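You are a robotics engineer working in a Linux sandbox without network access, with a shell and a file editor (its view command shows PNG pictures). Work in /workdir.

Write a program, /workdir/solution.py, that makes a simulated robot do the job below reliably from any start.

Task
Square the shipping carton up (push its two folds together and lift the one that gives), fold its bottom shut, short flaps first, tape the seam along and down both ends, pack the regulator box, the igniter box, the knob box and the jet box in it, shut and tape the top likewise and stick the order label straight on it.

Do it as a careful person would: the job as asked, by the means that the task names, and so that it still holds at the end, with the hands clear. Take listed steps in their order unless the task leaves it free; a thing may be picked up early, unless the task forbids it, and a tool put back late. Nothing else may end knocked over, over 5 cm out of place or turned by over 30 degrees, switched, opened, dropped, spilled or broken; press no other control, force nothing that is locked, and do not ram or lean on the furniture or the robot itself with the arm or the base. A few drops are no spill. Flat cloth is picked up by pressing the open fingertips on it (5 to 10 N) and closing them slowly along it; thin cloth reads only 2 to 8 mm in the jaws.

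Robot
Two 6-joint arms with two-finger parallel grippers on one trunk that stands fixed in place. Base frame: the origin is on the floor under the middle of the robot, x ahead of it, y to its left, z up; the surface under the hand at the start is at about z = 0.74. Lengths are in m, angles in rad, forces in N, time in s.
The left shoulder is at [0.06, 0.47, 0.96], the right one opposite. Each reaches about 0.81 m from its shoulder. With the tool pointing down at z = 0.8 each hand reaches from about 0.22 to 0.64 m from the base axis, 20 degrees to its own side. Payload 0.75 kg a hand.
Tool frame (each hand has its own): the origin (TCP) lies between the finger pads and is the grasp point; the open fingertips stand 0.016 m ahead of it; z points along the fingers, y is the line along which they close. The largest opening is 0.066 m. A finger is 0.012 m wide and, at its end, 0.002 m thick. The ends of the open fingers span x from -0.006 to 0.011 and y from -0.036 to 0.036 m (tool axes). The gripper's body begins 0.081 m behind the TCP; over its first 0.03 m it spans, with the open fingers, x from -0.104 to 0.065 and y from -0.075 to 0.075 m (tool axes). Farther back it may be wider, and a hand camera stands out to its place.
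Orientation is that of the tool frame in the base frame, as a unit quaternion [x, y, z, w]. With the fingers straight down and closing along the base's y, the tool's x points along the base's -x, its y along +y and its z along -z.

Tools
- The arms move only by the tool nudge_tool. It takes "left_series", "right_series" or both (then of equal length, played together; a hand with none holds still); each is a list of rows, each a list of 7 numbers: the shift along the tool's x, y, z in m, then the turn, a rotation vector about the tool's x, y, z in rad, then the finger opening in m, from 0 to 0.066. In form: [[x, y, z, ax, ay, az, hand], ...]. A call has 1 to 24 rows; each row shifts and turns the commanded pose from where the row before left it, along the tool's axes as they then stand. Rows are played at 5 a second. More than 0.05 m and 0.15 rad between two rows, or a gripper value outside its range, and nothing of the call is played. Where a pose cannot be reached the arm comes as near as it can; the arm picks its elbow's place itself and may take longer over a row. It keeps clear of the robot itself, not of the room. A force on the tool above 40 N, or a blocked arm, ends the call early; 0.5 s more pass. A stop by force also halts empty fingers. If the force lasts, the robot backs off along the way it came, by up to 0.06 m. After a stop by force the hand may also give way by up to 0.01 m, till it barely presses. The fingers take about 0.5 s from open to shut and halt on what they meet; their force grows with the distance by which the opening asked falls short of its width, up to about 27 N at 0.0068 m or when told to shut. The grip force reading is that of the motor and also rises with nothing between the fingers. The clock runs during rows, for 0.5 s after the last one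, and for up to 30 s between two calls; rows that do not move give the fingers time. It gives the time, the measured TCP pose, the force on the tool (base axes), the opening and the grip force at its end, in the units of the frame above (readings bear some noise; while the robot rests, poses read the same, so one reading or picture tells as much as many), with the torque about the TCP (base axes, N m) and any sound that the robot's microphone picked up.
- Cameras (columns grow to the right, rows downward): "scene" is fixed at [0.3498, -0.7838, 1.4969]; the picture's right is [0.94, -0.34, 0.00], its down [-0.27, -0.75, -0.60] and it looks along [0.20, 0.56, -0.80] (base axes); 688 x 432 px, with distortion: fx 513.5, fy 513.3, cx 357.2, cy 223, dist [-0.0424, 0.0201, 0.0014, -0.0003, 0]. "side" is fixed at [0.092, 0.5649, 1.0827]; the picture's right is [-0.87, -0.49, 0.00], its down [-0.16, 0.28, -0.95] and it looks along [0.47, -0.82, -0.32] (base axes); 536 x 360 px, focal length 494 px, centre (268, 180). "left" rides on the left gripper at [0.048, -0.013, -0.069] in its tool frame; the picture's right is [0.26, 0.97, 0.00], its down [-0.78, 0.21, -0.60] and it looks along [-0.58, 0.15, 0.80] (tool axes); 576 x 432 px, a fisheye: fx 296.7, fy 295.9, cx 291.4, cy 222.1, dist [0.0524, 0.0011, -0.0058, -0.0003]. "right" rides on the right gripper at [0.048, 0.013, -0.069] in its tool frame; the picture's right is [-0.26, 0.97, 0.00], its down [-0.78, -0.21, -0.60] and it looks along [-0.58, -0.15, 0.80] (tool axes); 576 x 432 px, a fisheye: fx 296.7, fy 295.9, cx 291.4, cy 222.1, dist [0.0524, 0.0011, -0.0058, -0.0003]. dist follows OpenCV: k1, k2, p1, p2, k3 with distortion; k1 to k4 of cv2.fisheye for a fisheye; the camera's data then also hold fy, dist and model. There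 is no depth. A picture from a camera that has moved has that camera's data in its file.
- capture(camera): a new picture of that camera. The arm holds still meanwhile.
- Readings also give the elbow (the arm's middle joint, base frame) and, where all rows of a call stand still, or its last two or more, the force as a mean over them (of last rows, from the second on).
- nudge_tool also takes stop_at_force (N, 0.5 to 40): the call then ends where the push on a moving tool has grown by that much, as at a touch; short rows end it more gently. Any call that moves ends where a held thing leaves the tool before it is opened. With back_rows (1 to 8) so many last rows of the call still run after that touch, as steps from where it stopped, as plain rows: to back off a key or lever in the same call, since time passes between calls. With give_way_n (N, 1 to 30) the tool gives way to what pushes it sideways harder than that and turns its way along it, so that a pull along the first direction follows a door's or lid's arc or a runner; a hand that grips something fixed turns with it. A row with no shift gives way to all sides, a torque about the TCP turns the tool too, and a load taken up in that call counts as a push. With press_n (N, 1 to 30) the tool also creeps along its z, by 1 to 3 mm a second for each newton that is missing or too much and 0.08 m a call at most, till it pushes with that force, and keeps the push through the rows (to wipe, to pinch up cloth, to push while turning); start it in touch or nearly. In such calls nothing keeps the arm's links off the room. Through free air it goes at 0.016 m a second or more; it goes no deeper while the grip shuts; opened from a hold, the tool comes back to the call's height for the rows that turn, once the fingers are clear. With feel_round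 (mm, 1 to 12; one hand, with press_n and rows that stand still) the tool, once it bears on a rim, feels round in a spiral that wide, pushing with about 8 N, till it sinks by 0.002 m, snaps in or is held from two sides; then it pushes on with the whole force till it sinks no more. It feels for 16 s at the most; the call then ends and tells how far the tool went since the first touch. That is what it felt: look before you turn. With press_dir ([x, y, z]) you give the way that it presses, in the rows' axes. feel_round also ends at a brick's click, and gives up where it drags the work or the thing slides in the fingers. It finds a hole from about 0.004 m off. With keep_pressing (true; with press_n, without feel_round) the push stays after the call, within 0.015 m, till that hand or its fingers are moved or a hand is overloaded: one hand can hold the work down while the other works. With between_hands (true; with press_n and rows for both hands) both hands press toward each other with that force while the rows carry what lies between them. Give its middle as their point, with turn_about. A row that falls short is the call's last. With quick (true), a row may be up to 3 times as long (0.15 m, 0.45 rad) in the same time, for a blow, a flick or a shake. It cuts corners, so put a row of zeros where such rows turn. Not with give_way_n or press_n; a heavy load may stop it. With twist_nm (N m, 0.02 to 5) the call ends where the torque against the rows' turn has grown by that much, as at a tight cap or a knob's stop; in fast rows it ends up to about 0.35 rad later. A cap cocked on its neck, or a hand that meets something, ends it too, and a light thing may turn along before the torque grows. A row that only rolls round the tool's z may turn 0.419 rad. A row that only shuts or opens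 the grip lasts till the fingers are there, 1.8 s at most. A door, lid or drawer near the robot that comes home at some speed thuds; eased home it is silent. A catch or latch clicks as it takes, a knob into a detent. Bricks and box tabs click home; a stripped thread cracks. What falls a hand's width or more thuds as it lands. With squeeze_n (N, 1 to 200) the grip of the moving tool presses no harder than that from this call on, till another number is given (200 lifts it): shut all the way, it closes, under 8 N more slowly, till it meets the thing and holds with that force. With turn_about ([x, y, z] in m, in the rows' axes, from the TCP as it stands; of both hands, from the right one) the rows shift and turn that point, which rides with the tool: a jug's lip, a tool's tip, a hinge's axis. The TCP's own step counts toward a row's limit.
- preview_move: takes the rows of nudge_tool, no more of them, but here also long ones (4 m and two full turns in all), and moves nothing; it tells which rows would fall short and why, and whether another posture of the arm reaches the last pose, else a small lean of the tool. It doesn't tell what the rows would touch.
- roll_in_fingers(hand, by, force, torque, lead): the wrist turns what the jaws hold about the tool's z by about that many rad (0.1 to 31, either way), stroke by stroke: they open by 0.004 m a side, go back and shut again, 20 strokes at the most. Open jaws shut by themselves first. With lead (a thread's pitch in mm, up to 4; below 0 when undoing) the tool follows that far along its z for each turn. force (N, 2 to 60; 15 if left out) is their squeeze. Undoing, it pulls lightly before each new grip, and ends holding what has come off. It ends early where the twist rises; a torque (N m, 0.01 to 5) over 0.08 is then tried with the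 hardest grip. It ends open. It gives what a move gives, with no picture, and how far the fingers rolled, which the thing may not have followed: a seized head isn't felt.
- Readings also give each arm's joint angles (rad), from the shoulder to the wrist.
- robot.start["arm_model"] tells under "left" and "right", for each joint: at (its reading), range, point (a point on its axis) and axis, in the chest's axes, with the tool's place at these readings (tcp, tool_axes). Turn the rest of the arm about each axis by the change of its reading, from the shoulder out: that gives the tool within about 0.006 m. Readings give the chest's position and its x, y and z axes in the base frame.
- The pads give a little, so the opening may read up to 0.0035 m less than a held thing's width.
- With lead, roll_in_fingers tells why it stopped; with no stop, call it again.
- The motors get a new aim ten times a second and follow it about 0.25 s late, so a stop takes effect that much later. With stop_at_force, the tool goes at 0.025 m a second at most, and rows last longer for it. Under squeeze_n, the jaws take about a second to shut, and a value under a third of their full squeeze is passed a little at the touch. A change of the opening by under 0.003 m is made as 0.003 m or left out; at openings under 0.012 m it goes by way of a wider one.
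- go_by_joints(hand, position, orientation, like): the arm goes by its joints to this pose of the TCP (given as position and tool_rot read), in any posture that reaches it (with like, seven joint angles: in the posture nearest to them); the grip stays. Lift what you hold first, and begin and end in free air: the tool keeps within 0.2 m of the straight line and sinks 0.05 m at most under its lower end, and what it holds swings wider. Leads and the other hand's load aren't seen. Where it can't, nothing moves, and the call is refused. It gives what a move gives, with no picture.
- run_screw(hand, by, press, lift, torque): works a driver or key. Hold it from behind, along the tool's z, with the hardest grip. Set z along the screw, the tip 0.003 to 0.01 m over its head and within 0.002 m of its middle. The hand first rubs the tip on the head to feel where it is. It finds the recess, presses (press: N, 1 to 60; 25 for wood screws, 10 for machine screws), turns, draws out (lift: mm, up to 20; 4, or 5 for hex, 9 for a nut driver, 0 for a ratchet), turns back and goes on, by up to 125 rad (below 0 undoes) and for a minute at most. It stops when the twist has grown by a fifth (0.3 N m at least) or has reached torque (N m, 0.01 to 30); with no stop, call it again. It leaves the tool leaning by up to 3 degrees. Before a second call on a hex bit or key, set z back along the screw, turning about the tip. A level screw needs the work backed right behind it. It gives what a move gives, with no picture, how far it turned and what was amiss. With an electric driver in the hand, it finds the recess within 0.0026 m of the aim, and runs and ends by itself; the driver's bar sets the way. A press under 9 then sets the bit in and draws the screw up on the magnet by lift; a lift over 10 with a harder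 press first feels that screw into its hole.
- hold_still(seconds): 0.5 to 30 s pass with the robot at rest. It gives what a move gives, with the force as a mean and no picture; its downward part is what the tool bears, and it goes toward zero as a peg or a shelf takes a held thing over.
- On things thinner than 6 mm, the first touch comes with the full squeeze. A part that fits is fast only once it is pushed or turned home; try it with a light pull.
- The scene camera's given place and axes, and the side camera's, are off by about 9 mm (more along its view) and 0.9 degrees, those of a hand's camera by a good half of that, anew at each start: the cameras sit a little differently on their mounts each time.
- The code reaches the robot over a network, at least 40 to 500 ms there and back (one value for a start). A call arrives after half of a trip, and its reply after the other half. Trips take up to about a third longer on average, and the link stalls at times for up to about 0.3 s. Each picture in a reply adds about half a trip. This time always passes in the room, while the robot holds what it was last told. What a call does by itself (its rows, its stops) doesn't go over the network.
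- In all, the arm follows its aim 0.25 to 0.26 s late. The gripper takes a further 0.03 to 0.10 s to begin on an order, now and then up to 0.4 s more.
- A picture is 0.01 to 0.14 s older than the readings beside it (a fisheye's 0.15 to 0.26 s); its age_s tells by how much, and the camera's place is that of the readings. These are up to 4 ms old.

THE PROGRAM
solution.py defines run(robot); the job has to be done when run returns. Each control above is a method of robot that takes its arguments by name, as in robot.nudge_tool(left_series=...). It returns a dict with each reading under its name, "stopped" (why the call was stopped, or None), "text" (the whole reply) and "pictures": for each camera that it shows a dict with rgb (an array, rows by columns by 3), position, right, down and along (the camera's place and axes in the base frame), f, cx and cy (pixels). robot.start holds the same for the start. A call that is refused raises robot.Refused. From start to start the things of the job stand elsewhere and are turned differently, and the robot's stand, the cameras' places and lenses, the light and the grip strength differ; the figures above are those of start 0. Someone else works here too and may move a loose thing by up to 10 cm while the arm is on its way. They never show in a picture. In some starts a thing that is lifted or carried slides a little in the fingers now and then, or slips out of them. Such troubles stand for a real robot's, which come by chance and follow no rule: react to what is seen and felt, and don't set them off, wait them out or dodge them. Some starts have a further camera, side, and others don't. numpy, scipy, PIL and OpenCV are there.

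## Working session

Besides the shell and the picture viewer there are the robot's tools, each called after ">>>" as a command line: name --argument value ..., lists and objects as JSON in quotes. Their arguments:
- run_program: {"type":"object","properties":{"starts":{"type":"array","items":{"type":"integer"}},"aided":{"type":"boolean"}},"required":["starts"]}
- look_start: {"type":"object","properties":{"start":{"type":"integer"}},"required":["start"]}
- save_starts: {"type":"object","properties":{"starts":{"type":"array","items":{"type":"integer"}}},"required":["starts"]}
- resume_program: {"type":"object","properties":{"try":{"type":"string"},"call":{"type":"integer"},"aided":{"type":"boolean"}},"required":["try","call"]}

Start 0 reads:
clock: 0.0
left_position: [0.3487, 0.0624, 1.0159]
left_tool_rot: [0.001, 1.0, 0.006, -0.004]
left_contact_force: [0.7, 0.6, 0.0]
left_moment: [-0.03, 0.0, 0.04]
left_finger_gap: 0.066
left_gripper_force: 0.1
left_joint angles: [0.955, 0.532, 0.0, 0.946, 0.0, 1.677, 0.953]
left_elbow: [0.178, 0.3039, 1.1882]
right_position: [0.4181, -0.2345, 0.9932]
right_tool_rot: [-0.001, 1.0, -0.004, -0.004]
right_contact_force: [0.0, 0.8, -0.4]
right_moment: [-0.04, 0.05, -0.04]
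right_finger_gap: 0.066
right_gripper_force: 0.1
right_joint angles: [0.583, 0.257, 0.0, 1.456, -0.002, 1.44, 0.579]
right_elbow: [0.172, -0.3959, 1.235]
chest position: [-0.0001, 0.0002, 0.96]
chest axes: [[1.0, 0.0, 0.0], [0.0, 1.0, 0.0], [0.0, 0.0, 1.0]]
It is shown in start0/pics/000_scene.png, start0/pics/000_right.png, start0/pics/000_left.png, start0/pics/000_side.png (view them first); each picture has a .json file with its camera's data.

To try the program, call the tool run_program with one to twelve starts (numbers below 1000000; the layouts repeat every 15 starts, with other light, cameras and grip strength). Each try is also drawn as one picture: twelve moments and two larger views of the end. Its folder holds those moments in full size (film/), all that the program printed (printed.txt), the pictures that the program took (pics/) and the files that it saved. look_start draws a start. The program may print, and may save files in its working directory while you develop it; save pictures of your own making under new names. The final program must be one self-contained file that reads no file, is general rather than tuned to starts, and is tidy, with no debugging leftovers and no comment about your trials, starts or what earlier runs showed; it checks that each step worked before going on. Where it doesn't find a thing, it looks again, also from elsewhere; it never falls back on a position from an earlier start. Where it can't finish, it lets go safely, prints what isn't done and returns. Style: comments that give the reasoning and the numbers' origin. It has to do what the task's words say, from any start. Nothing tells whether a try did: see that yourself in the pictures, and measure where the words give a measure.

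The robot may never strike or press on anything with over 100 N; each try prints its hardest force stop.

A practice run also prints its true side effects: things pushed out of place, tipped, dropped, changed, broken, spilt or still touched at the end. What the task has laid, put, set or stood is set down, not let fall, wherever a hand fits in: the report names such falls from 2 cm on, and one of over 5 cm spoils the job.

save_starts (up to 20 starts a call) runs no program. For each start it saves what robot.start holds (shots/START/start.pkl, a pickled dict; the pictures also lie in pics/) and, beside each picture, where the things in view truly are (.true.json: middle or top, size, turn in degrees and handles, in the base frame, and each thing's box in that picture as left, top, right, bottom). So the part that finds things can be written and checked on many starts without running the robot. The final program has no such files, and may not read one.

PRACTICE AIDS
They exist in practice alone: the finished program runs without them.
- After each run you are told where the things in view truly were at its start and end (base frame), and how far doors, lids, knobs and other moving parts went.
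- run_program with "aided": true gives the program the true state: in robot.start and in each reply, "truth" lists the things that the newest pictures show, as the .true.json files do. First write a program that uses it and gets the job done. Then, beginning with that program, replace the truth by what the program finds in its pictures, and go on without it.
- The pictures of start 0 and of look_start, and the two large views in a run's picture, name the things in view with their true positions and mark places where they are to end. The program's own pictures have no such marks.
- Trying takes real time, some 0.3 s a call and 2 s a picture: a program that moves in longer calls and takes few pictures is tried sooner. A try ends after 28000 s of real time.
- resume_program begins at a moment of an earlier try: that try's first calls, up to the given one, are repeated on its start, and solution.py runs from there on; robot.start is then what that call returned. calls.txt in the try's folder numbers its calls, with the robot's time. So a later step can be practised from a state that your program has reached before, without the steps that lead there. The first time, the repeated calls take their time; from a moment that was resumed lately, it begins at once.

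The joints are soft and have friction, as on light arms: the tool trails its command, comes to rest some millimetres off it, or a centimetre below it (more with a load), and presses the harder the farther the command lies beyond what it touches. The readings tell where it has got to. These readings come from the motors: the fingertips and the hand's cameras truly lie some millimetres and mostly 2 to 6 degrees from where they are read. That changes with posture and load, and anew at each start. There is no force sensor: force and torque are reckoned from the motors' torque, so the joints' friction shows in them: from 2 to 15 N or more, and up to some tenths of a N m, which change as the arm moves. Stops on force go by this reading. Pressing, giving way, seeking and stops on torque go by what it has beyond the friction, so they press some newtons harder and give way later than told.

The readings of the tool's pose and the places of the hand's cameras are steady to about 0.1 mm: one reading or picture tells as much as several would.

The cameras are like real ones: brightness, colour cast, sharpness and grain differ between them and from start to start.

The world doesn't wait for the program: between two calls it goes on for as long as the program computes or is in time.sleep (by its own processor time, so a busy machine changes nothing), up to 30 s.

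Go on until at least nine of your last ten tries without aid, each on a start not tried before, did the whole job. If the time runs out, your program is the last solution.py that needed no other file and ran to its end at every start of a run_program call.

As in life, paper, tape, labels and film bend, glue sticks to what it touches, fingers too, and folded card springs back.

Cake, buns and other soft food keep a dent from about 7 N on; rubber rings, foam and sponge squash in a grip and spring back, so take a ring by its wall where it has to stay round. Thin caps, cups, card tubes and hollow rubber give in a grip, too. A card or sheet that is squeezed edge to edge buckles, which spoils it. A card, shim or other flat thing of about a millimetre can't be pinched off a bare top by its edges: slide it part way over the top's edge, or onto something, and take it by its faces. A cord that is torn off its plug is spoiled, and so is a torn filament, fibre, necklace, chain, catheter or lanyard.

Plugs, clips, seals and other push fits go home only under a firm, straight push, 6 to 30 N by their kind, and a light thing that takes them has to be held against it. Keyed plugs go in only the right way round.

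```bash
cd /workdir; ls -laR . | head -100; nproc; free -g; python3 -c "import cv2, numpy, scipy; print(cv2.__version__, numpy.__version__, scipy.__version__)"
```

```text
.:
total 16
drwxr-xr-x  4 agent agent 4096 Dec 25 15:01 .
drwxr-xr-x 22 root  root  4096 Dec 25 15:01 ..
drwxr-xr-x  2 agent agent 4096 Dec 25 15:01 pics
drwxr-xr-x  3 agent agent 4096 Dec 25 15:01 start0

./pics:
total 8
drwxr-xr-x 2 agent agent 4096 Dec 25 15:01 .
drwxr-xr-x 4 agent agent 4096 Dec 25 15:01 ..

./start0:
total 12
drwxr-xr-x 3 agent agent 4096 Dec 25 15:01 .
drwxr-xr-x 4 agent agent 4096 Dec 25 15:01 ..
drwxr-xr-x 2 agent agent 4096 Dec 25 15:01 pics

./start0/pics:
total 1384
drwxr-xr-x 2 agent agent   4096 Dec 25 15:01 .
drwxr-xr-x 3 agent agent   4096 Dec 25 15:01 ..
-rw-r--r-- 1 agent agent    275 Jan  1  1970 000_left.json
-rw-r--r-- 1 agent agent 343257 Jan  1  1970 000_left.png
-rw-r--r-- 1 agent agent    276 Jan  1  1970 000_right.json
-rw-r--r-- 1 agent agent 312543 Jan  1  1970 000_right.png
-rw-r--r-- 1 agent agent    275 Jan  1  1970 000_scene.json
-rw-r--r-- 1 agent agent 387115 Jan  1  1970 000_scene.png
-rw-r--r-- 1 agent agent    198 Jan  1  1970 000_side.json
-rw-r--r-- 1 agent agent 342106 Jan  1  1970 000_side.png
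2
               total        used        free      shared  buff/cache   available
Mem:               3           0           3           0           0           3
Swap:              0           0           0
4.12.0 2.3.5 1.16.1
```

View /workdir/start0/pics/000_scene.png

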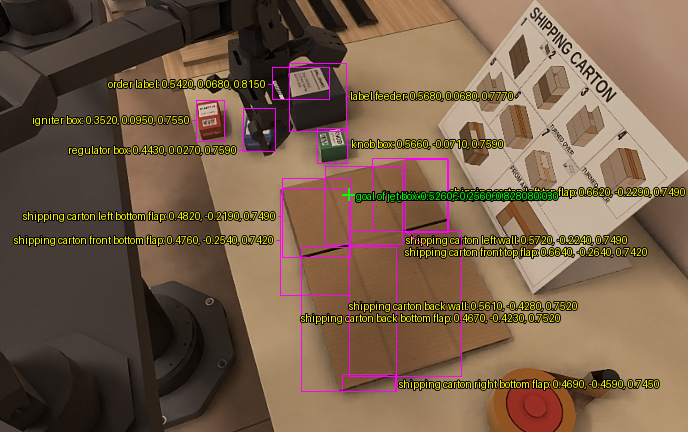

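View /workdir/start0/pics/000_right.png

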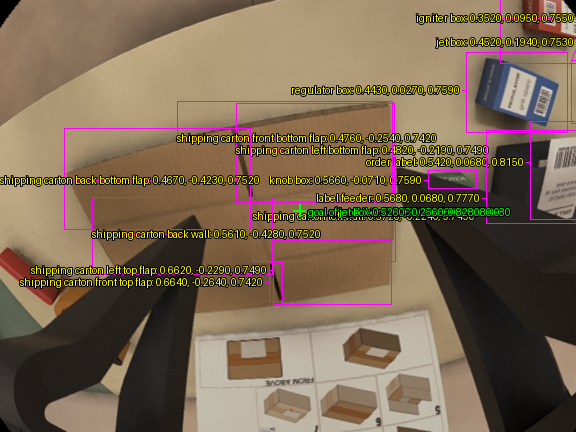

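View /workdir/start0/pics/000_left.png

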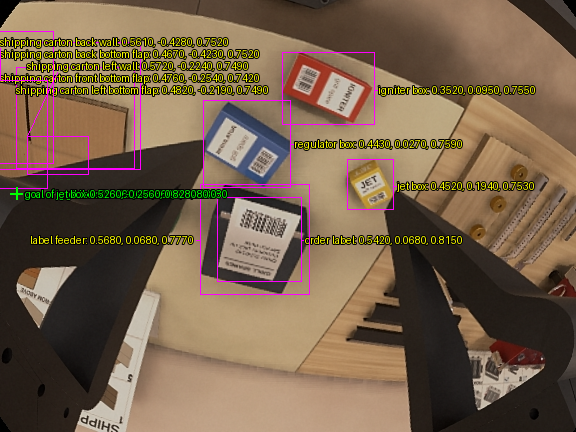

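View /workdir/start0/pics/000_side.png

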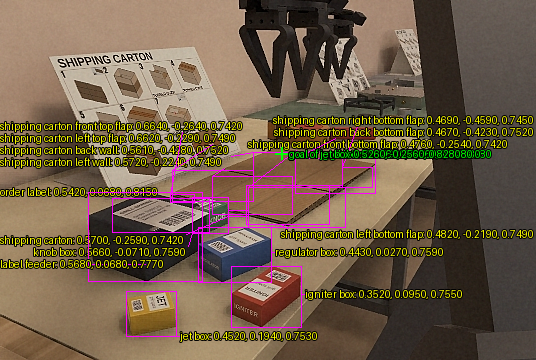

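>>> save_starts --starts '[0,1,2,3,4,5,6,7,8,9,10,11,12,13,14]'

```text
shots/0: start.pkl, pics/000_scene.true.json, pics/000_right.true.json, pics/000_left.true.json, pics/000_side.true.json
shots/1: start.pkl, pics/000_scene.true.json, pics/000_right.true.json, pics/000_left.true.json, pics/000_side.true.json
shots/2: start.pkl, pics/000_scene.true.json, pics/000_right.true.json, pics/000_left.true.json, pics/000_side.true.json
shots/3: start.pkl, pics/000_scene.true.json, pics/000_right.true.json, pics/000_left.true.json, pics/000_side.true.json
shots/4: start.pkl, pics/000_scene.true.json, pics/000_right.true.json, pics/000_left.true.json, pics/000_side.true.json
shots/5: start.pkl, pics/000_scene.true.json, pics/000_right.true.json, pics/000_left.true.json, pics/000_side.true.json
shots/6: start.pkl, pics/000_scene.true.json, pics/000_right.true.json, pics/000_left.true.json, pics/000_side.true.json
shots/7: start.pkl, pics/000_scene.true.json, pics/000_right.true.json, pics/000_left.true.json, pics/000_side.true.json
shots/8: start.pkl, pics/000_scene.true.json, pics/000_right.true.json, pics/000_left.true.json, pics/000_side.true.json
shots/9: start.pkl, pics/000_scene.true.json, pics/000_right.true.json, pics/000_left.true.json, pics/000_side.true.json
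shots/10: start.pkl, pics/000_scene.true.json, pics/000_right.true.json, pics/000_left.true.json, pics/000_side.true.json
shots/11: start.pkl, pics/000_scene.true.json, pics/000_right.true.json, pics/000_left.true.json, pics/000_side.true.json
shots/12: start.pkl, pics/000_scene.true.json, pics/000_right.true.json, pics/000_left.true.json, pics/000_side.true.json
shots/13: start.pkl, pics/000_scene.true.json, pics/000_right.true.json, pics/000_left.true.json, pics/000_side.true.json
shots/14: start.pkl, pics/000_scene.true.json, pics/000_right.true.json, pics/000_left.true.json, pics/000_side.true.json
```

```bash
cd /workdir; cat start0/pics/*.json; echo; ls; ls -R shots/0
```

```text
{"position": [0.3002, 0.0495, 1.0861], "right": [-0.2569, 0.9664, 0.0133], "down": [0.7803, 0.1992, 0.5928], "along": [0.5702, 0.1627, -0.8052], "f": 296.7, "cx": 291.4, "cy": 222.1, "fy": 295.9, "dist": [0.0524, 0.0011, -0.0058, -0.0003], "model": "fisheye", "age_s": 0.156}{"position": [0.3714, -0.2216, 1.0623], "right": [0.2518, 0.9678, -0.0094], "down": [0.7815, -0.1976, 0.5919], "along": [0.571, -0.1563, -0.8059], "f": 296.7, "cx": 291.4, "cy": 222.1, "fy": 295.9, "dist": [0.0524, 0.0011, -0.0058, -0.0003], "model": "fisheye", "age_s": 0.23}{"position": [0.3498, -0.7838, 1.4969], "right": [0.94, -0.3412, 0.0], "down": [-0.2737, -0.7539, -0.5973], "along": [0.2038, 0.5614, -0.802], "f": 513.5, "cx": 357.2, "cy": 223.0, "fy": 513.3, "dist": [-0.0424, 0.0201, 0.0014, -0.0003, 0], "model": "radial", "age_s": 0.047}{"position": [0.092, 0.5649, 1.0827], "right": [-0.8699, -0.4932, 0.0], "down": [-0.1566, 0.2763, -0.9482], "along": [0.4676, -0.8249, -0.3176], "f": 494.5, "cx": 268.0, "cy": 180.0, "age_s": 0.066}
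pics
shots
start0
shots/0:
pics
start.pkl

shots/0/pics:
000_left.json
000_left.png
000_left.true.json
000_right.json
000_right.png
000_right.true.json
000_scene.json
000_scene.png
000_scene.true.json
000_side.json
000_side.png
000_side.true.json
```

```bash
cd /workdir; python3 -c "
import json,pickle
for t in json.load(open('shots/0/pics/000_scene.true.json')) if isinstance(json.load(open('shots/0/pics/000_scene.true.json')),list) else [json.load(open('shots/0/pics/000_scene.true.json'))]: print(t)
s=pickle.load(open('shots/0/start.pkl','rb'))
for k,v in s.items():
    if k!='pictures': print(k,':',v)
"
```

```text
{'time_s': 0.0, 'things': [{'name': 'shipping carton', 'centre': [0.57, -0.259, 0.742], 'size': [0.24, 0.101, 0.004], 'yaw': -93.0, 'tilt': 0, 'foot_top_z': [0.74, 0.743]}, {'name': 'regulator box', 'centre': [0.443, 0.027, 0.759], 'size': [0.055, 0.09, 0.038], 'yaw': 161.0, 'tilt': 0, 'foot_top_z': [0.74, 0.778], 'box': [243, 108, 275, 151]}, {'name': 'shipping carton inside', 'top': [0.526, -0.256, 0.828], 'size': [0.228, 0.158], 'yaw': -93.0}, {'name': 'igniter box', 'centre': [0.352, 0.095, 0.755], 'size': [0.045, 0.085, 0.03], 'yaw': -6.0, 'tilt': 0, 'foot_top_z': [0.74, 0.77], 'box': [196, 100, 224, 141]}, {'name': 'knob box', 'centre': [0.566, -0.071, 0.759], 'size': [0.052, 0.052, 0.038], 'yaw': -98.0, 'tilt': 0, 'foot_top_z': [0.74, 0.778], 'box': [317, 128, 347, 163]}, {'name': 'jet box', 'centre': [0.452, 0.194, 0.753], 'size': [0.04, 0.05, 0.026], 'yaw': 140.0, 'tilt': 0, 'foot_top_z': [0.74, 0.766]}, {'name': 'order label', 'centre': [0.542, 0.068, 0.815], 'size': [0.076, 0.114, 0.0], 'yaw': -92.0, 'tilt': 0, 'foot_top_z': [0.814, 0.816], 'box': [272, 67, 329, 99]}, {'name': 'shipping carton left bottom flap', 'centre': [0.482, -0.219, 0.749],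 'handles': [[0.446, -0.244, 0.75]], 'moves': 'turns', 'axis': [-0.06, -1.0, 0.03], 'pivot': [0.525, -0.221, 0.749], 'now': 0.0, 'shut_open': [90.0, 0.0], 'box': [282, 178, 350, 257]}, {'name': 'shipping carton front bottom flap', 'centre': [0.476, -0.254, 0.742], 'handles': [[0.444, -0.213, 0.742]], 'moves': 'turns', 'axis': [0.06, 1.0, 0.0], 'pivot': [0.519, -0.256, 0.742], 'now': 0.0, 'shut_open': [90.0, 0.0], 'box': [280, 189, 349, 295]}, {'name': 'shipping carton left wall', 'centre': [0.572, -0.224, 0.749], 'moves': 'turns', 'axis': [-1.0, 0.06, 0.0], 'pivot': [0.567, -0.309, 0.75], 'now': 2.0, 'shut_open': [90.0, 0.0], 'box': [325, 166, 402, 244]}, {'name': 'shipping carton back bottom flap', 'centre': [0.467, -0.423, 0.752], 'handles': [[0.43, -0.46, 0.752]], 'moves': 'turns', 'axis': [-0.06, -1.0, 0.0], 'pivot': [0.51, -0.426, 0.752], 'now': 0.0, 'shut_open': [90.0, 0.0], 'box': [301, 247, 396, 391]}, {'name': 'label feeder', 'centre': [0.568, 0.068, 0.777], 'size': [0.12, 0.118, 0.075], 'yaw': -92.0, 'tilt': 0, 'foot_top_z': [0.74, 0.815], 'box': [289, 63, 346, 131]}, {'name': 'shipping carton right bottom flap', 'centre': [0.469, -0.459, 0.745], 'handles': [[0.436, -0.429, 0.744]], 'moves': 'turns', 'axis': [0.06, 1.0, -0.03], 'pivot': [0.512, -0.461, 0.745], 'now': -0.0, 'shut_open': [90.0, 0.0], 'box': [342, 374, 395, 391]}, {'name': 'shipping carton back wall', 'centre': [0.561, -0.428, 0.752], 'moves': 'turns', 'axis': [-1.0, 0.06, 0.0], 'pivot': [0.554, -0.548, 0.75], 'now': 178.0, 'shut_open': [90.0, 0.0], 'box': [349, 231, 461, 376]}, {'name': 'shipping carton left top flap', 'centre': [0.662, -0.229, 0.749], 'handles': [[0.697, -0.231, 0.749]], 'moves': 'turns', 'axis': [0.06, 1.0, -0.03], 'pivot': [0.619, -0.226, 0.749], 'now': 0.0, 'shut_open': [90.0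, 0.0], 'box': [372, 158, 447, 231]}, {'name': 'shipping carton front top flap', 'centre': [0.664, -0.264, 0.742], 'handles': [[0.698, -0.266, 0.742]], 'moves': 'turns', 'axis': [-0.06, -1.0, 0.0], 'pivot': [0.621, -0.262, 0.742], 'now': 0.0, 'shut_open': [90.0, 0.0], 'box': [405, 159, 448, 232]}]}
stopped : None
text : clock: 0.0
left_position: [0.3487, 0.0624, 1.0159]
left_tool_rot: [0.001, 1.0, 0.006, -0.004]
left_contact_force: [0.7, 0.6, 0.0]
left_moment: [-0.03, 0.0, 0.04]
left_finger_gap: 0.066
left_gripper_force: 0.1
left_joint angles: [0.955, 0.532, 0.0, 0.946, 0.0, 1.677, 0.953]
left_elbow: [0.178, 0.3039, 1.1882]
right_position: [0.4181, -0.2345, 0.9932]
right_tool_rot: [-0.001, 1.0, -0.004, -0.004]
right_contact_force: [0.0, 0.8, -0.4]
right_moment: [-0.04, 0.05, -0.04]
right_finger_gap: 0.066
right_gripper_force: 0.1
right_joint angles: [0.583, 0.257, 0.0, 1.456, -0.002, 1.44, 0.579]
right_elbow: [0.172, -0.3959, 1.235]
chest position: [-0.0001, 0.0002, 0.96]
chest axes: [[1.0, 0.0, 0.0], [0.0, 1.0, 0.0], [0.0, 0.0, 1.0]]
clock : 0.0
left_position : [0.3487, 0.0624, 1.0159]
left_tool_rot : [0.001, 1.0, 0.006, -0.004]
left_contact_force : [0.7, 0.6, 0.0]
left_moment : [-0.03, 0.0, 0.04]
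left_finger_gap : 0.066
left_gripper_force : 0.1
left_joint angles : [0.955, 0.532, 0.0, 0.946, 0.0, 1.677, 0.953]
left_elbow : [0.178, 0.3039, 1.1882]
right_position : [0.4181, -0.2345, 0.9932]
right_tool_rot : [-0.001, 1.0, -0.004, -0.004]
right_contact_force : [0.0, 0.8, -0.4]
right_moment : [-0.04, 0.05, -0.04]
right_finger_gap : 0.066
right_gripper_force : 0.1
right_joint angles : [0.583, 0.257, 0.0, 1.456, -0.002, 1.44, 0.579]
right_elbow : [0.172, -0.3959, 1.235]
chest position : [-0.0001, 0.0002, 0.96]
chest axes : [[1.0, 0.0, 0.0], [0.0, 1.0, 0.0], [0.0, 0.0, 1.0]]
arm_model : {'left': {'at': [0.9547, 0.53285, 0.0, 0.94684, -0.00017, 1.67656, 0.95278], 'range': [[-3.05433, 3.05433], [-1.81514, 1.22173], [0.0, 0.0], [0.03491, 3.10669], [-3.05433, 3.05433], [-1.8326, 2.19911], [-3.05433, 3.05433]], 'point': [[0.06, 0.47, -0.048], [0.06, 0.47, 0.0], [0.06, 0.47, 0.0], [0.1777, 0.3038, 0.2282], [0.2928, 0.1412, 0.2464], [0.3503, 0.0599, 0.2555], [0.3495, 0.0612, 0.1508]], 'axis': [[0.0, 0.0, -1.0], [0.8161, 0.5779, 0.0], [0.0, 0.0, 0.0], [0.8161, 0.5779, 0.0], [-0.5755, 0.8127, -0.0911], [0.8161, 0.5779, 0.0002], [0.0082, -0.012, 0.9999]], 'slides': [False, False, False, False, False, False, False], 'tcp': [0.3488, 0.0624, 0.0558], 'tool_axes': [[-1.0, 0.001, 0.0074], [0.0011, 0.9999, 0.012], [-0.0074, 0.012, -0.9999]]}, 'right': {'at': [0.58259, 0.25621, 0.0, 1.45613, -0.0014, 1.44025, 0.57997], 'range': [[-3.05433, 3.05433], [-1.81514, 1.22173], [0.0, 0.0], [0.03491, 3.10669], [-3.05433, 3.05433], [-1.8326, 2.19911], [-3.05433, 3.05433]], 'point': [[0.06, -0.47, -0.0481], [0.06, -0.47, 0.0], [0.06, -0.47, 0.0], [0.1716, -0.3965, 0.2751], [0.3369, -0.2875, 0.2469], [0.4196, -0.2331, 0.2328], [0.4187, -0.2338, 0.1281]], 'axis': [[0.0, 0.0, 1.0], [-0.5502, 0.835, 0.0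], [0.0, 0.0, 0.0], [-0.5502, 0.835, 0.0], [0.8267, 0.5447, -0.141], [-0.5504, 0.8349, -0.0013], [-0.0084, -0.0071, -0.9999]], 'slides': [False, False, False, False, False, False, False], 'tcp': [0.418, -0.2345, 0.0331], 'tool_axes': [[-1.0, -0.0019, 0.0076], [-0.002, 1.0, -0.0071], [-0.0076, -0.0071, -0.9999]]}}
```

```bash
cd /workdir; python3 -c "
from PIL import Image
ims=[Image.open(f'shots/{i}/pics/000_scene.png') for i in range(15)]
print([im.size for im in ims])
for k in range(2):
    W=Image.new('RGB',(3*600,3*380))
    for j,im in enumerate(ims[k*9:k*9+9]):
        W.paste(im.resize((600,380)),((j%3)*600,(j//3)*380))
    W.save(f'/tmp/m{k}.png')
"
```

```text
[(688, 432), (688, 432), (688, 432), (688, 432), (688, 432), (688, 432), (688, 432), (688, 432), (688, 432), (688, 432), (688, 432), (688, 432), (688, 432), (688, 432), (688, 432)]
```

View /tmp/m0.png

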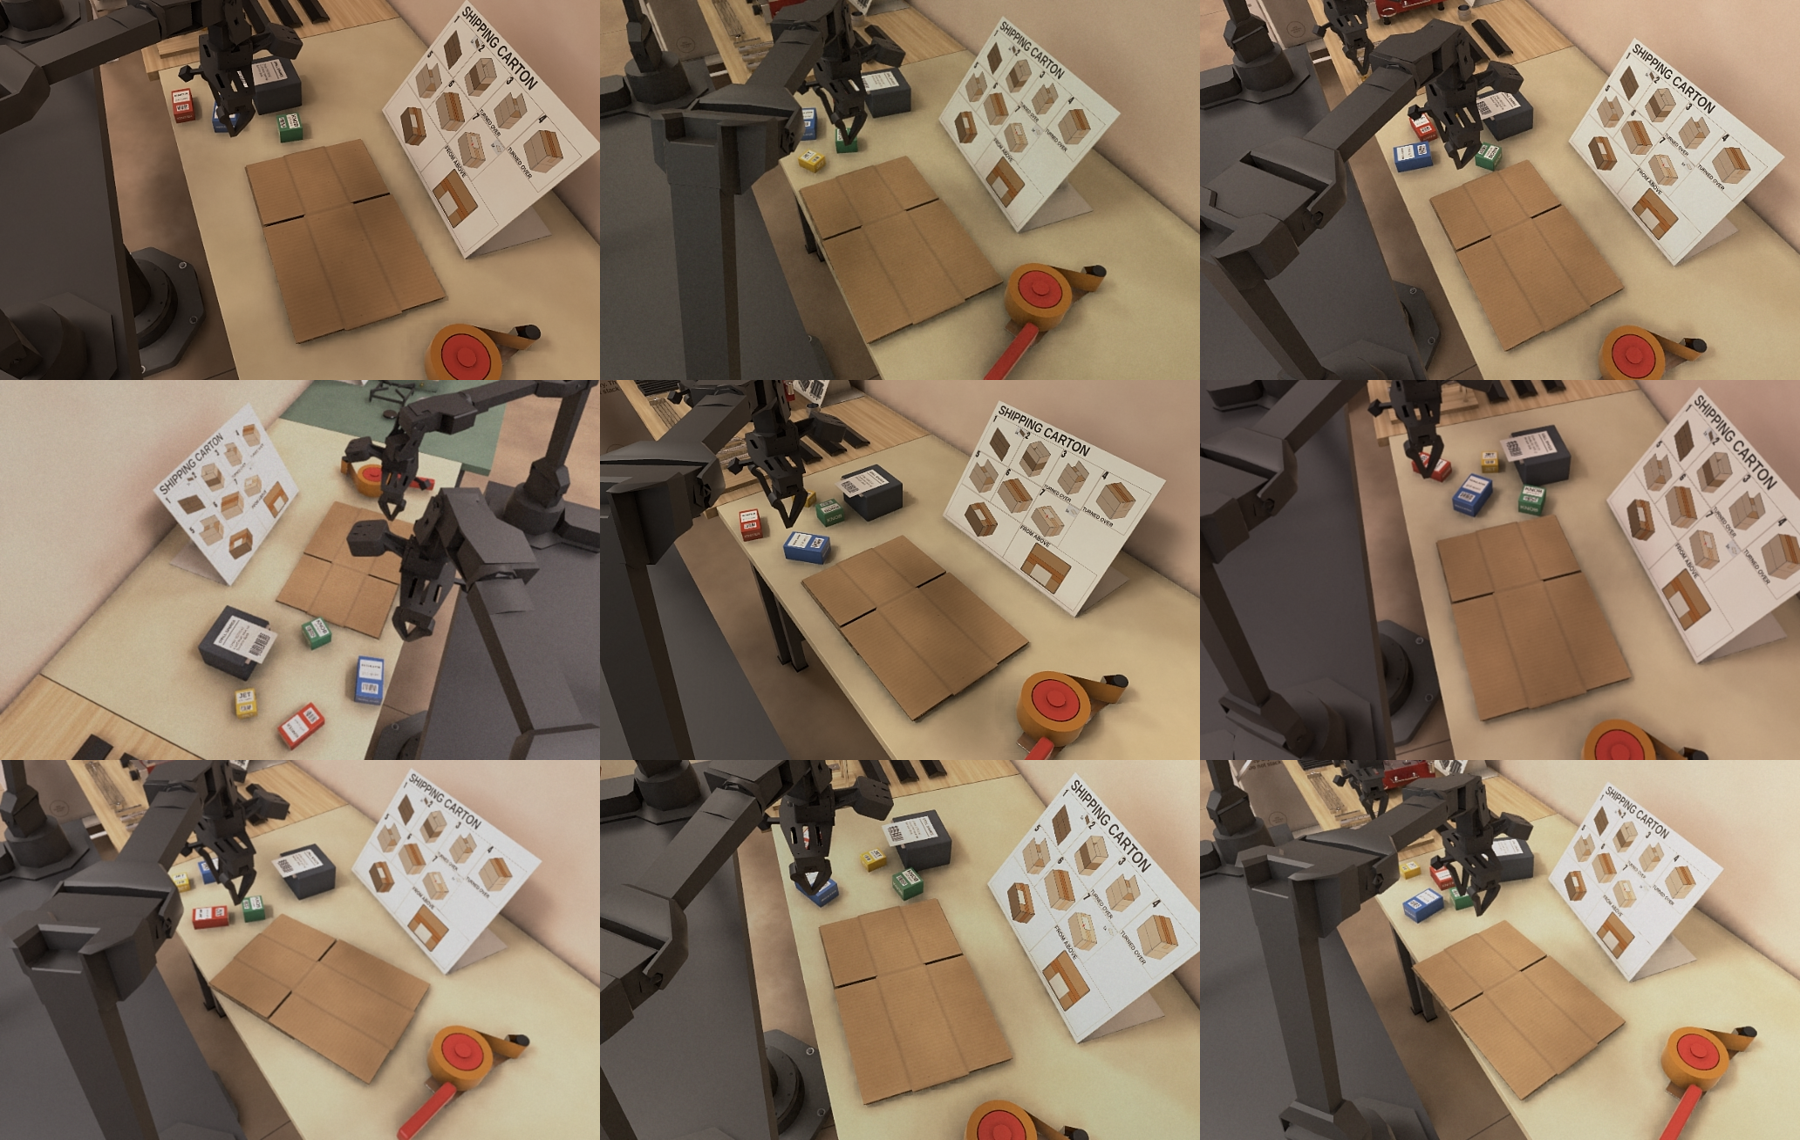

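View /tmp/m1.png

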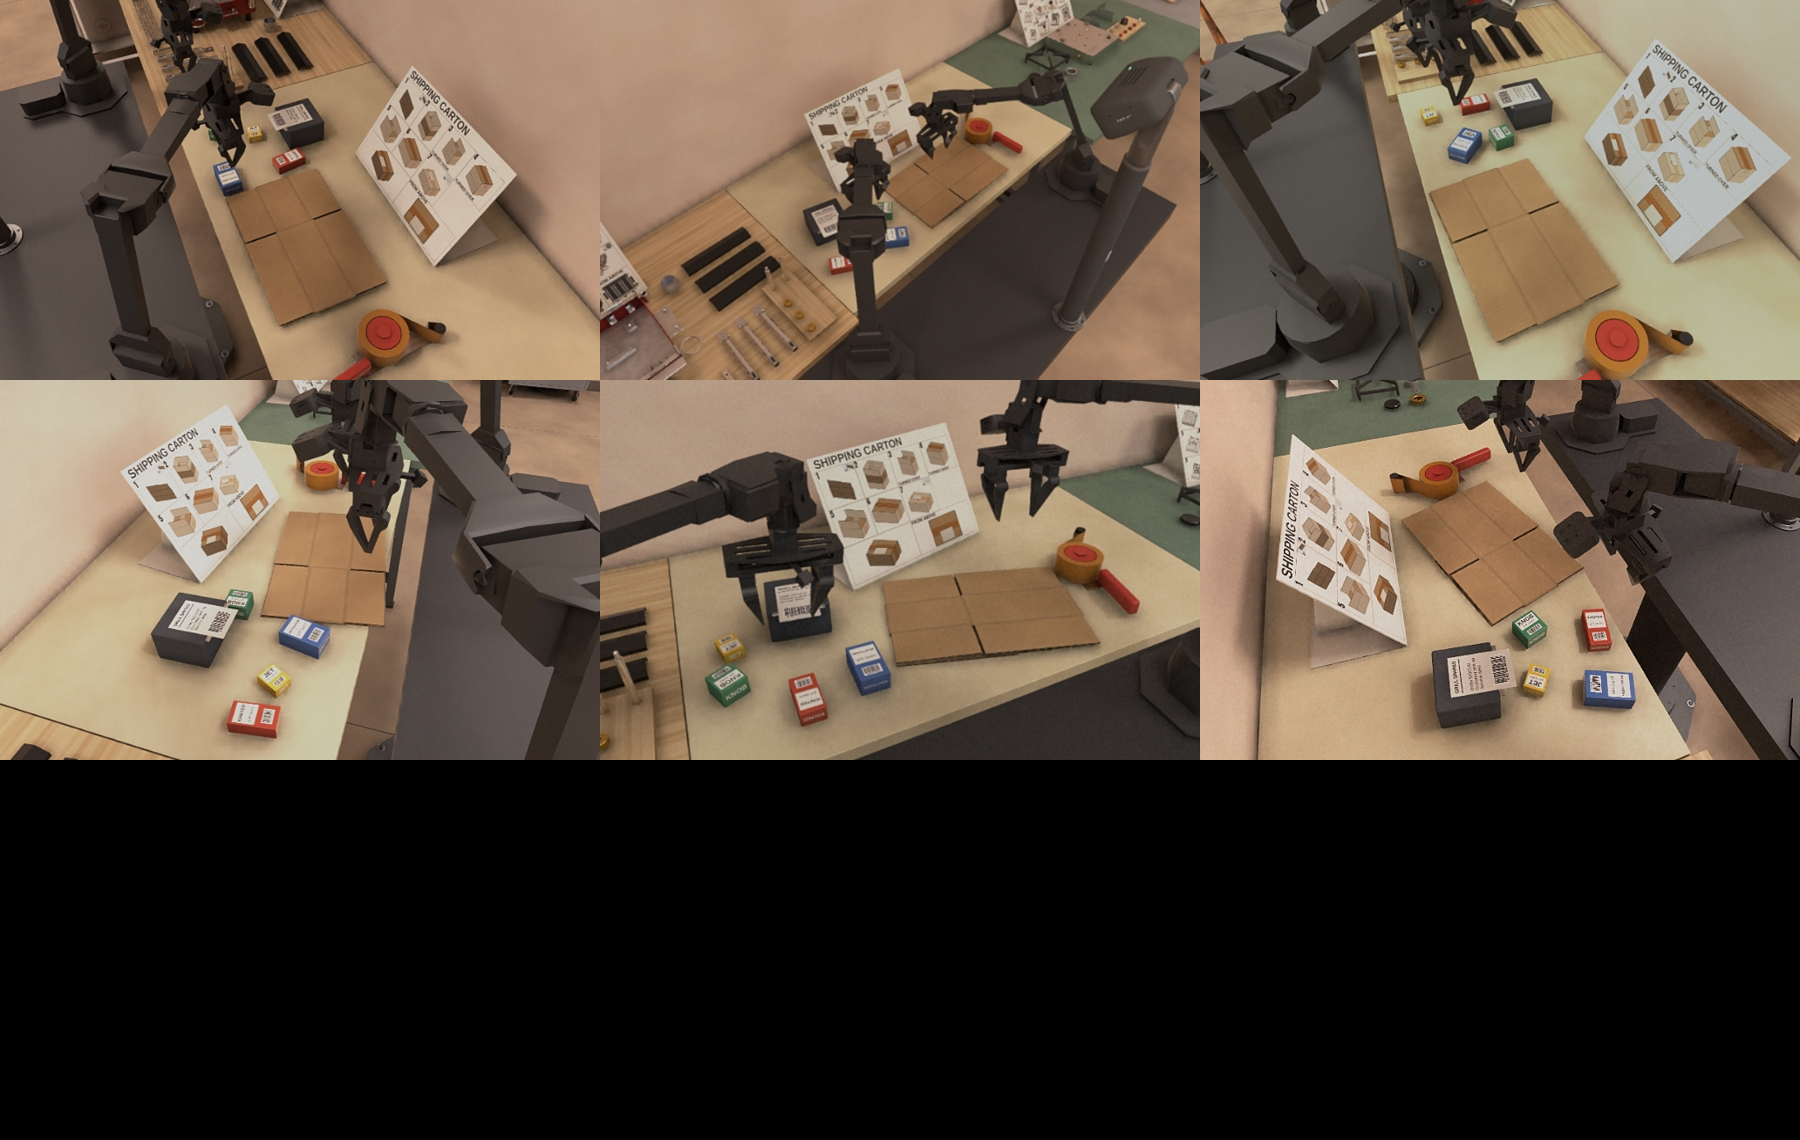

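```bash
cd /workdir; cat > /tmp/t.py <<'E'
import json,glob,pickle
names={}
for i in range(15):
    d={}
    for f in glob.glob(f'shots/{i}/pics/*.true.json'):
        for t in json.load(open(f))['things']:
            d[t['name']]=t
    for n,t in d.items():
        names.setdefault(n,[]).append((i,t))
for n,l in names.items():
    if 'flap' in n or 'wall' in n: continue
    print(n, {k:v for k,v in l[0][1].items() if k not in('box',)})
    print('   ',' | '.join(f"{i}:{t.get('centre',t.get('top'))[:2]} {t.get('yaw')}" for i,t in l))
    print('   sizes',set(tuple(t.get('size',[])) for i,t in l))
print([n for n in names if 'flap' in n or 'wall' in n])
for i in range(15):
    s=pickle.load(open(f'shots/{i}/start.pkl','rb'))
    print(i,s['left_position'],s['right_position'],s['pictures']['scene']['position'],list(s['pictures']), s['arm_model']['left']['point'][1], s['chest position'])
E
python3 /tmp/t.py
```

```text
shipping carton {'name': 'shipping carton', 'centre': [0.57, -0.259, 0.742], 'size': [0.24, 0.101, 0.004], 'yaw': -93.0, 'tilt': 0, 'foot_top_z': [0.74, 0.743]}
    0:[0.57, -0.259] -93.0 | 1:[0.404, -0.049] -91.0 | 3:[0.454, -0.134] -90.0 | 4:[0.504, -0.134] -90.0 | 5:[0.454, -0.184] -90.0 | 6:[0.428, -0.135] -68.0 | 7:[0.454, -0.084] -90.0 | 8:[0.439, -0.166] -84.0 | 9:[0.454, -0.134] -90.0 | 10:[0.448, -0.143] -92.0 | 11:[0.419, -0.263] -84.0 | 12:[0.383, -0.103] -81.0 | 13:[0.497, -0.247] -107.0 | 14:[0.428, -0.145] -71.0
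   sizes {(0.24, 0.101, 0.004)}
regulator box {'name': 'regulator box', 'centre': [0.443, 0.027, 0.759], 'size': [0.055, 0.09, 0.038], 'yaw': 161.0, 'tilt': 0, 'foot_top_z': [0.74, 0.778]}
    0:[0.443, 0.027] 161.0 | 1:[0.357, 0.283] -21.0 | 2:[0.328, 0.07] 77.0 | 3:[0.306, 0.097] -164.0 | 4:[0.425, 0.059] 41.0 | 5:[0.425, 0.032] -42.0 | 6:[0.438, 0.262] -101.0 | 7:[0.336, 0.142] 29.0 | 8:[0.401, 0.112] -75.0 | 9:[0.346, 0.039] -180.0 | 10:[0.369, 0.103] -36.0 | 11:[0.398, -0.045] 137.0 | 12:[0.384, 0.077] -101.0 | 13:[0.402, -0.04] -92.0 | 14:[0.356, 0.224] 67.0
   sizes {(0.055, 0.09, 0.038)}
shipping carton inside {'name': 'shipping carton inside', 'top': [0.526, -0.256, 0.828], 'size': [0.228, 0.158], 'yaw': -93.0}
    0:[0.526, -0.256] -93.0 | 1:[0.36, -0.048] -91.0 | 2:[0.409, -0.184] -90.0 | 3:[0.409, -0.134] -90.0 | 4:[0.459, -0.134] -90.0 | 5:[0.409, -0.184] -90.0 | 6:[0.387, -0.152] -68.0 | 7:[0.409, -0.084] -90.0 | 8:[0.395, -0.171] -84.0 | 9:[0.409, -0.134] -90.0 | 10:[0.403, -0.141] -92.0 | 11:[0.374, -0.267] -84.0 | 12:[0.339, -0.11] -81.0 | 13:[0.454, -0.234] -107.0 | 14:[0.386, -0.159] -71.0
   sizes {(0.228, 0.158)}
igniter box {'name': 'igniter box', 'centre': [0.352, 0.095, 0.755], 'size': [0.045, 0.085, 0.03], 'yaw': -6.0, 'tilt': 0, 'foot_top_z': [0.74, 0.77]}
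    0:[0.352, 0.095] -6.0 | 1:[0.485, 0.325] 178.0 | 2:[0.388, 0.163] 3.0 | 3:[0.399, 0.242] -28.0 | 4:[0.354, 0.223] -17.0 | 5:[0.352, 0.157] -135.0 | 6:[0.347, 0.1] 65.0 | 7:[0.348, 0.297] -43.0 | 8:[0.501, 0.209] 177.0 | 9:[0.525, 0.033] -83.0 | 10:[0.41, 0.286] -32.0 | 11:[0.47, 0.119] -91.0 | 12:[0.414, 0.276] -82.0 | 13:[0.379, 0.078] 89.0 | 14:[0.318, 0.096] 166.0
   sizes {(0.045, 0.085, 0.03)}
knob box {'name': 'knob box', 'centre': [0.566, -0.071, 0.759], 'size': [0.052, 0.052, 0.038], 'yaw': -98.0, 'tilt': 0, 'foot_top_z': [0.74, 0.778]}
    0:[0.566, -0.071] -98.0 | 1:[0.428, 0.171] 69.0 | 2:[0.499, -0.021] -141.0 | 3:[0.455, 0.037] 141.0 | 4:[0.532, 0.149] 177.0 | 5:[0.549, -0.023] -32.0 | 6:[0.448, 0.065] -110.0 | 7:[0.536, 0.083] -76.0 | 8:[0.501, 0.091] -97.0 | 9:[0.381, 0.23] 145.0 | 10:[0.475, 0.046] 136.0 | 11:[0.497, -0.049] 96.0 | 12:[0.55, 0.029] 5.0 | 13:[0.462, 0.196] 114.0 | 14:[0.45, 0.053] -161.0
   sizes {(0.052, 0.052, 0.038)}
jet box {'name': 'jet box', 'centre': [0.452, 0.194, 0.753], 'size': [0.04, 0.05, 0.026], 'yaw': 140.0, 'tilt': 0, 'foot_top_z': [0.74, 0.766]}
    0:[0.452, 0.194] 140.0 | 1:[0.328, 0.143] 31.0 | 2:[0.477, 0.196] -156.0 | 3:[0.523, 0.246] -146.0 | 4:[0.513, 0.256] 31.0 | 5:[0.491, 0.134] -14.0 | 6:[0.336, 0.271] -14.0 | 7:[0.483, 0.19] -76.0 | 8:[0.434, 0.291] -87.0 | 9:[0.473, 0.181] -9.0 | 10:[0.562, 0.074] 86.0 | 11:[0.335, 0.115] -176.0 | 12:[0.409, 0.191] -116.0 | 13:[0.562, 0.179] 103.0 | 14:[0.475, 0.161] -37.0
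   sizes {(0.04, 0.05, 0.026)}
order label {'name': 'order label', 'centre': [0.542, 0.068, 0.815], 'size': [0.076, 0.114, 0.0], 'yaw': -92.0, 'tilt': 0, 'foot_top_z': [0.814, 0.816]}
    0:[0.542, 0.068] -92.0 | 1:[0.567, 0.304] -99.0 | 2:[0.574, 0.092] -90.0 | 3:[0.574, 0.142] -90.0 | 4:[0.624, 0.142] -90.0 | 5:[0.574, 0.092] -90.0 | 6:[0.603, 0.1] -96.0 | 7:[0.574, 0.192] -90.0 | 8:[0.668, 0.168] -108.0 | 9:[0.574, 0.142] -90.0 | 10:[0.537, 0.233] -107.0 | 11:[0.574, 0.042] -90.0 | 12:[0.572, 0.134] -88.0 | 13:[0.575, 0.039] -98.0 | 14:[0.576, 0.143] -98.0
   sizes {(0.076, 0.114, 0.0)}
label feeder {'name': 'label feeder', 'centre': [0.568, 0.068, 0.777], 'size': [0.12, 0.118, 0.075], 'yaw': -92.0, 'tilt': 0, 'foot_top_z': [0.74, 0.815]}
    0:[0.568, 0.068] -92.0 | 5:[0.6, 0.091] -90.0 | 6:[0.629, 0.097] -96.0 | 10:[0.562, 0.226] -107.0 | 11:[0.6, 0.041] -90.0 | 12:[0.598, 0.135] -88.0 | 13:[0.6, 0.036] -98.0
   sizes {(0.12, 0.118, 0.075)}
rack post {'name': 'rack post', 'centre': [0.489, 0.393, 0.806], 'size': [0.012, 0.012, 0.124], 'yaw': -90.0, 'tilt': 0, 'foot_top_z': [0.744, 0.868]}
    5:[0.489, 0.393] -90.0 | 6:[0.489, 0.443] -90.0 | 11:[0.489, 0.343] -90.0 | 13:[0.489, 0.343] -90.0
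   sizes {(0.012, 0.012, 0.124)}
parts board {'name': 'parts board', 'centre': [0.399, 0.369, 0.753], 'size': [0.1, 0.24, 0.026], 'yaw': -90.0, 'tilt': 0, 'foot_top_z': [0.74, 0.766]}
    11:[0.399, 0.369] -90.0
   sizes {(0.1, 0.24, 0.026)}
['shipping carton left bottom flap', 'shipping carton front bottom flap', 'shipping carton left wall', 'shipping carton back bottom flap', 'shipping carton right bottom flap', 'shipping carton back wall', 'shipping carton left top flap', 'shipping carton front top flap', 'shipping carton right wall', 'shipping carton back top flap']
0 [0.3487, 0.0624, 1.0159] [0.4181, -0.2345, 0.9932] [ 0.3498 -0.7838  1.4969] ['scene', 'right', 'left', 'side'] [0.06, 0.47, 0.0] [-0.0001, 0.0002, 0.96]
1 [0.4414, 0.3722, 1.0647] [0.3478, -0.0641, 0.9815] [ 0.1759 -0.649   1.4145] ['scene', 'right', 'left', 'side'] [0.06, 0.47, 0.0] [0.0002, -0.0, 0.96]
2 [0.2792, 0.079, 1.0584] [0.3605, -0.2127, 1.0317] [ 0.2299 -0.6943  1.5334] ['scene', 'right', 'left', 'side'] [0.06, 0.47, 0.0] [-0.0, 0.0001, 0.9599]
3 [0.2623, 0.1248, 1.0704] [0.3729, -0.1886, 0.995] [0.2743 0.4943 1.5618] ['scene', 'right', 'left', 'side'] [0.06, 0.47, 0.0] [-0.0, 0.0001, 0.96]
4 [0.3214, 0.149, 1.0291] [0.3344, -0.1157, 1.0019] [ 0.1484 -0.7002  1.4075] ['scene', 'right', 'left', 'side'] [0.06, 0.47, 0.0] [-0.0001, -0.0001, 0.96]
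5 [0.3315, 0.1239, 1.0092] [0.3219, -0.1472, 1.052] [ 0.3107 -0.7321  1.5192] ['scene', 'right', 'left', 'side'] [0.06, 0.47, 0.0] [0.0, 0.0001, 0.9601]
6 [0.3909, 0.1475, 0.952] [0.3284, -0.1326, 1.0259] [ 0.1432 -0.6655  1.4792] ['scene', 'right', 'left', 'side'] [0.06, 0.47, 0.0] [0.0, 0.0002, 0.9599]
7 [0.2632, 0.1224, 1.0739] [0.3329, -0.1216, 1.0519] [ 0.3143 -0.6265  1.5252] ['scene', 'right', 'left', 'side'] [0.06, 0.47, 0.0] [0.0001, -0.0001, 0.9598]
8 [0.3332, 0.1203, 1.0315] [0.3975, -0.1939, 0.9824] [ 0.1438 -0.7274  1.4326] ['scene', 'right', 'left', 'side'] [0.06, 0.47, 0.0] [0.0001, -0.0002, 0.9601]
9 [0.316, 0.1603, 1.0608] [0.3263, -0.137, 1.0323] [ 0.1967 -0.9005  1.7742] ['scene', 'right', 'left', 'side'] [0.06, 0.47, 0.0] [0.0001, -0.0002, 0.9599]
10 [0.3698, 0.1955, 1.007] [0.3971, -0.1287, 0.973] [-0.3811  0.7923  2.0482] ['scene', 'right', 'left', 'side'] [0.06, 0.47, 0.0] [-0.0, 0.0001, 0.9599]
11 [0.3469, 0.0701, 0.9731] [0.3518, -0.2267, 1.072] [ 0.2464 -0.819   1.4897] ['scene', 'right', 'left', 'side'] [0.06, 0.47, 0.0] [-0.0, 0.0001, 0.96]
12 [0.2641, 0.12, 1.0761] [0.3373, -0.1087, 1.0473] [0.2122 0.6328 1.4327] ['scene', 'right', 'left', 'side'] [0.06, 0.47, 0.0] [-0.0001, 0.0, 0.96]
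13 [0.3422, 0.0886, 0.9738] [0.386, -0.3082, 1.0293] [-0.2092  0.1688  1.3924] ['scene', 'right', 'left', 'side'] [0.06, 0.47, 0.0] [-0.0001, -0.0001, 0.9601]
14 [0.3312, 0.1233, 0.9924] [0.3869, -0.2182, 0.9865] [0.6423 0.4844 1.4939] ['scene', 'right', 'left', 'side'] [0.06, 0.47, 0.0] [-0.0002, 0.0002, 0.96]
```

```bash
cd /workdir; cat > /tmp/t.py <<'E'
import json,glob,pickle
for i in [4,13]:
    d={}
    for f in glob.glob(f'shots/{i}/pics/*.true.json'):
        for t in json.load(open(f))['things']:
            d[t['name']]=t
    for n,t in d.items():
        if 'carton' in n: print({k:v for k,v in t.items() if k!='box'})
    print()
from PIL import Image
im=Image.open('shots/4/pics/000_scene.png').crop((380,10,660,280)).resize((1120,1080),Image.LANCZOS); im.save('/tmp/a.png')
E
python3 /tmp/t.py
```

```text
{'name': 'shipping carton', 'centre': [0.504, -0.134, 0.742], 'size': [0.24, 0.101, 0.004], 'yaw': -90.0, 'tilt': 0, 'foot_top_z': [0.74, 0.743]}
{'name': 'shipping carton inside', 'top': [0.459, -0.134, 0.828], 'size': [0.228, 0.158], 'yaw': -90.0}
{'name': 'shipping carton left bottom flap', 'centre': [0.414, -0.098, 0.749], 'handles': [[0.379, -0.126, 0.75]], 'moves': 'turns', 'axis': [0.0, -1.0, 0.03], 'pivot': [0.457, -0.098, 0.749], 'now': 0.0, 'shut_open': [90.0, 0.0]}
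{'name': 'shipping carton front bottom flap', 'centre': [0.41, -0.134, 0.742], 'handles': [[0.375, -0.095, 0.742]], 'moves': 'turns', 'axis': [0.0, 1.0, 0.0], 'pivot': [0.453, -0.134, 0.742], 'now': 0.0, 'shut_open': [90.0, 0.0]}
{'name': 'shipping carton left wall', 'centre': [0.504, -0.098, 0.749], 'moves': 'turns', 'axis': [-1.0, 0.0, 0.0], 'pivot': [0.504, -0.183, 0.75], 'now': 2.0, 'shut_open': [90.0, 0.0]}
{'name': 'shipping carton back bottom flap', 'centre': [0.41, -0.303, 0.752], 'handles': [[0.375, -0.342, 0.752]], 'moves': 'turns', 'axis': [0.0, -1.0, 0.0], 'pivot': [0.453, -0.303, 0.752], 'now': 0.0, 'shut_open': [90.0, 0.0]}
{'name': 'shipping carton right bottom flap', 'centre': [0.414, -0.339, 0.745], 'handles': [[0.379, -0.311, 0.744]], 'moves': 'turns', 'axis': [0.0, 1.0, -0.03], 'pivot': [0.457, -0.339, 0.745], 'now': -0.0, 'shut_open': [90.0, 0.0]}
{'name': 'shipping carton back wall', 'centre': [0.504, -0.303, 0.752], 'moves': 'turns', 'axis': [-1.0, 0.0, 0.0], 'pivot': [0.504, -0.423, 0.75], 'now': 178.0, 'shut_open': [90.0, 0.0]}
{'name': 'shipping carton left top flap', 'centre': [0.594, -0.098, 0.749], 'handles': [[0.629, -0.098, 0.749]], 'moves': 'turns', 'axis': [0.0, 1.0, -0.03], 'pivot': [0.551, -0.098, 0.749], 'now': 0.0, 'shut_open': [90.0, 0.0]}
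{'name': 'shipping carton front top flap', 'centre': [0.598, -0.134, 0.742], 'handles': [[0.633, -0.134, 0.742]], 'moves': 'turns', 'axis': [0.0, -1.0, 0.0], 'pivot': [0.555, -0.134, 0.742], 'now': 0.0, 'shut_open': [90.0, 0.0]}
{'name': 'shipping carton right wall', 'centre': [0.504, -0.339, 0.745], 'moves': 'turns', 'axis': [-1.0, 0.0, 0.0], 'pivot': [0.504, -0.254, 0.743], 'now': 2.0, 'shut_open': [90.0, 0.0]}

{'name': 'shipping carton', 'centre': [0.497, -0.247, 0.742], 'size': [0.24, 0.101, 0.004], 'yaw': -107.0, 'tilt': 0, 'foot_top_z': [0.74, 0.743]}
{'name': 'shipping carton inside', 'top': [0.454, -0.234, 0.828], 'size': [0.228, 0.158], 'yaw': -107.0}
{'name': 'shipping carton back bottom flap', 'centre': [0.359, -0.383, 0.752], 'handles': [[0.314, -0.41, 0.752]], 'moves': 'turns', 'axis': [-0.28, -0.96, 0.0], 'pivot': [0.4, -0.395, 0.752], 'now': 0.0, 'shut_open': [90.0, 0.0]}
{'name': 'shipping carton front bottom flap', 'centre': [0.407, -0.22, 0.742], 'handles': [[0.385, -0.173, 0.742]], 'moves': 'turns', 'axis': [0.28, 0.96, 0.0], 'pivot': [0.449, -0.232, 0.742], 'now': 0.0, 'shut_open': [90.0, 0.0]}
{'name': 'shipping carton back wall', 'centre': [0.449, -0.41, 0.752], 'moves': 'turns', 'axis': [-0.96, 0.28, 0.0], 'pivot': [0.415, -0.525, 0.75], 'now': 178.0, 'shut_open': [90.0, 0.0]}
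{'name': 'shipping carton left bottom flap', 'centre': [0.421, -0.188, 0.749], 'handles': [[0.38, -0.204, 0.75]], 'moves': 'turns', 'axis': [-0.28, -0.96, 0.03], 'pivot': [0.462, -0.2, 0.749], 'now': 0.0, 'shut_open': [90.0, 0.0]}
{'name': 'shipping carton right bottom flap', 'centre': [0.353, -0.418, 0.745], 'handles': [[0.327, -0.382, 0.744]], 'moves': 'turns', 'axis': [0.28, 0.96, -0.03], 'pivot': [0.394, -0.43, 0.745], 'now': -0.0, 'shut_open': [90.0, 0.0]}
{'name': 'shipping carton left wall', 'centre': [0.507, -0.213, 0.749], 'moves': 'turns', 'axis': [-0.96, 0.28, 0.0], 'pivot': [0.483, -0.295, 0.75], 'now': 2.0, 'shut_open': [90.0, 0.0]}
{'name': 'shipping carton right wall', 'centre': [0.439, -0.444, 0.745], 'moves': 'turns', 'axis': [-0.96, 0.28, 0.0], 'pivot': [0.463, -0.362, 0.743], 'now': 2.0, 'shut_open': [90.0, 0.0]}
```

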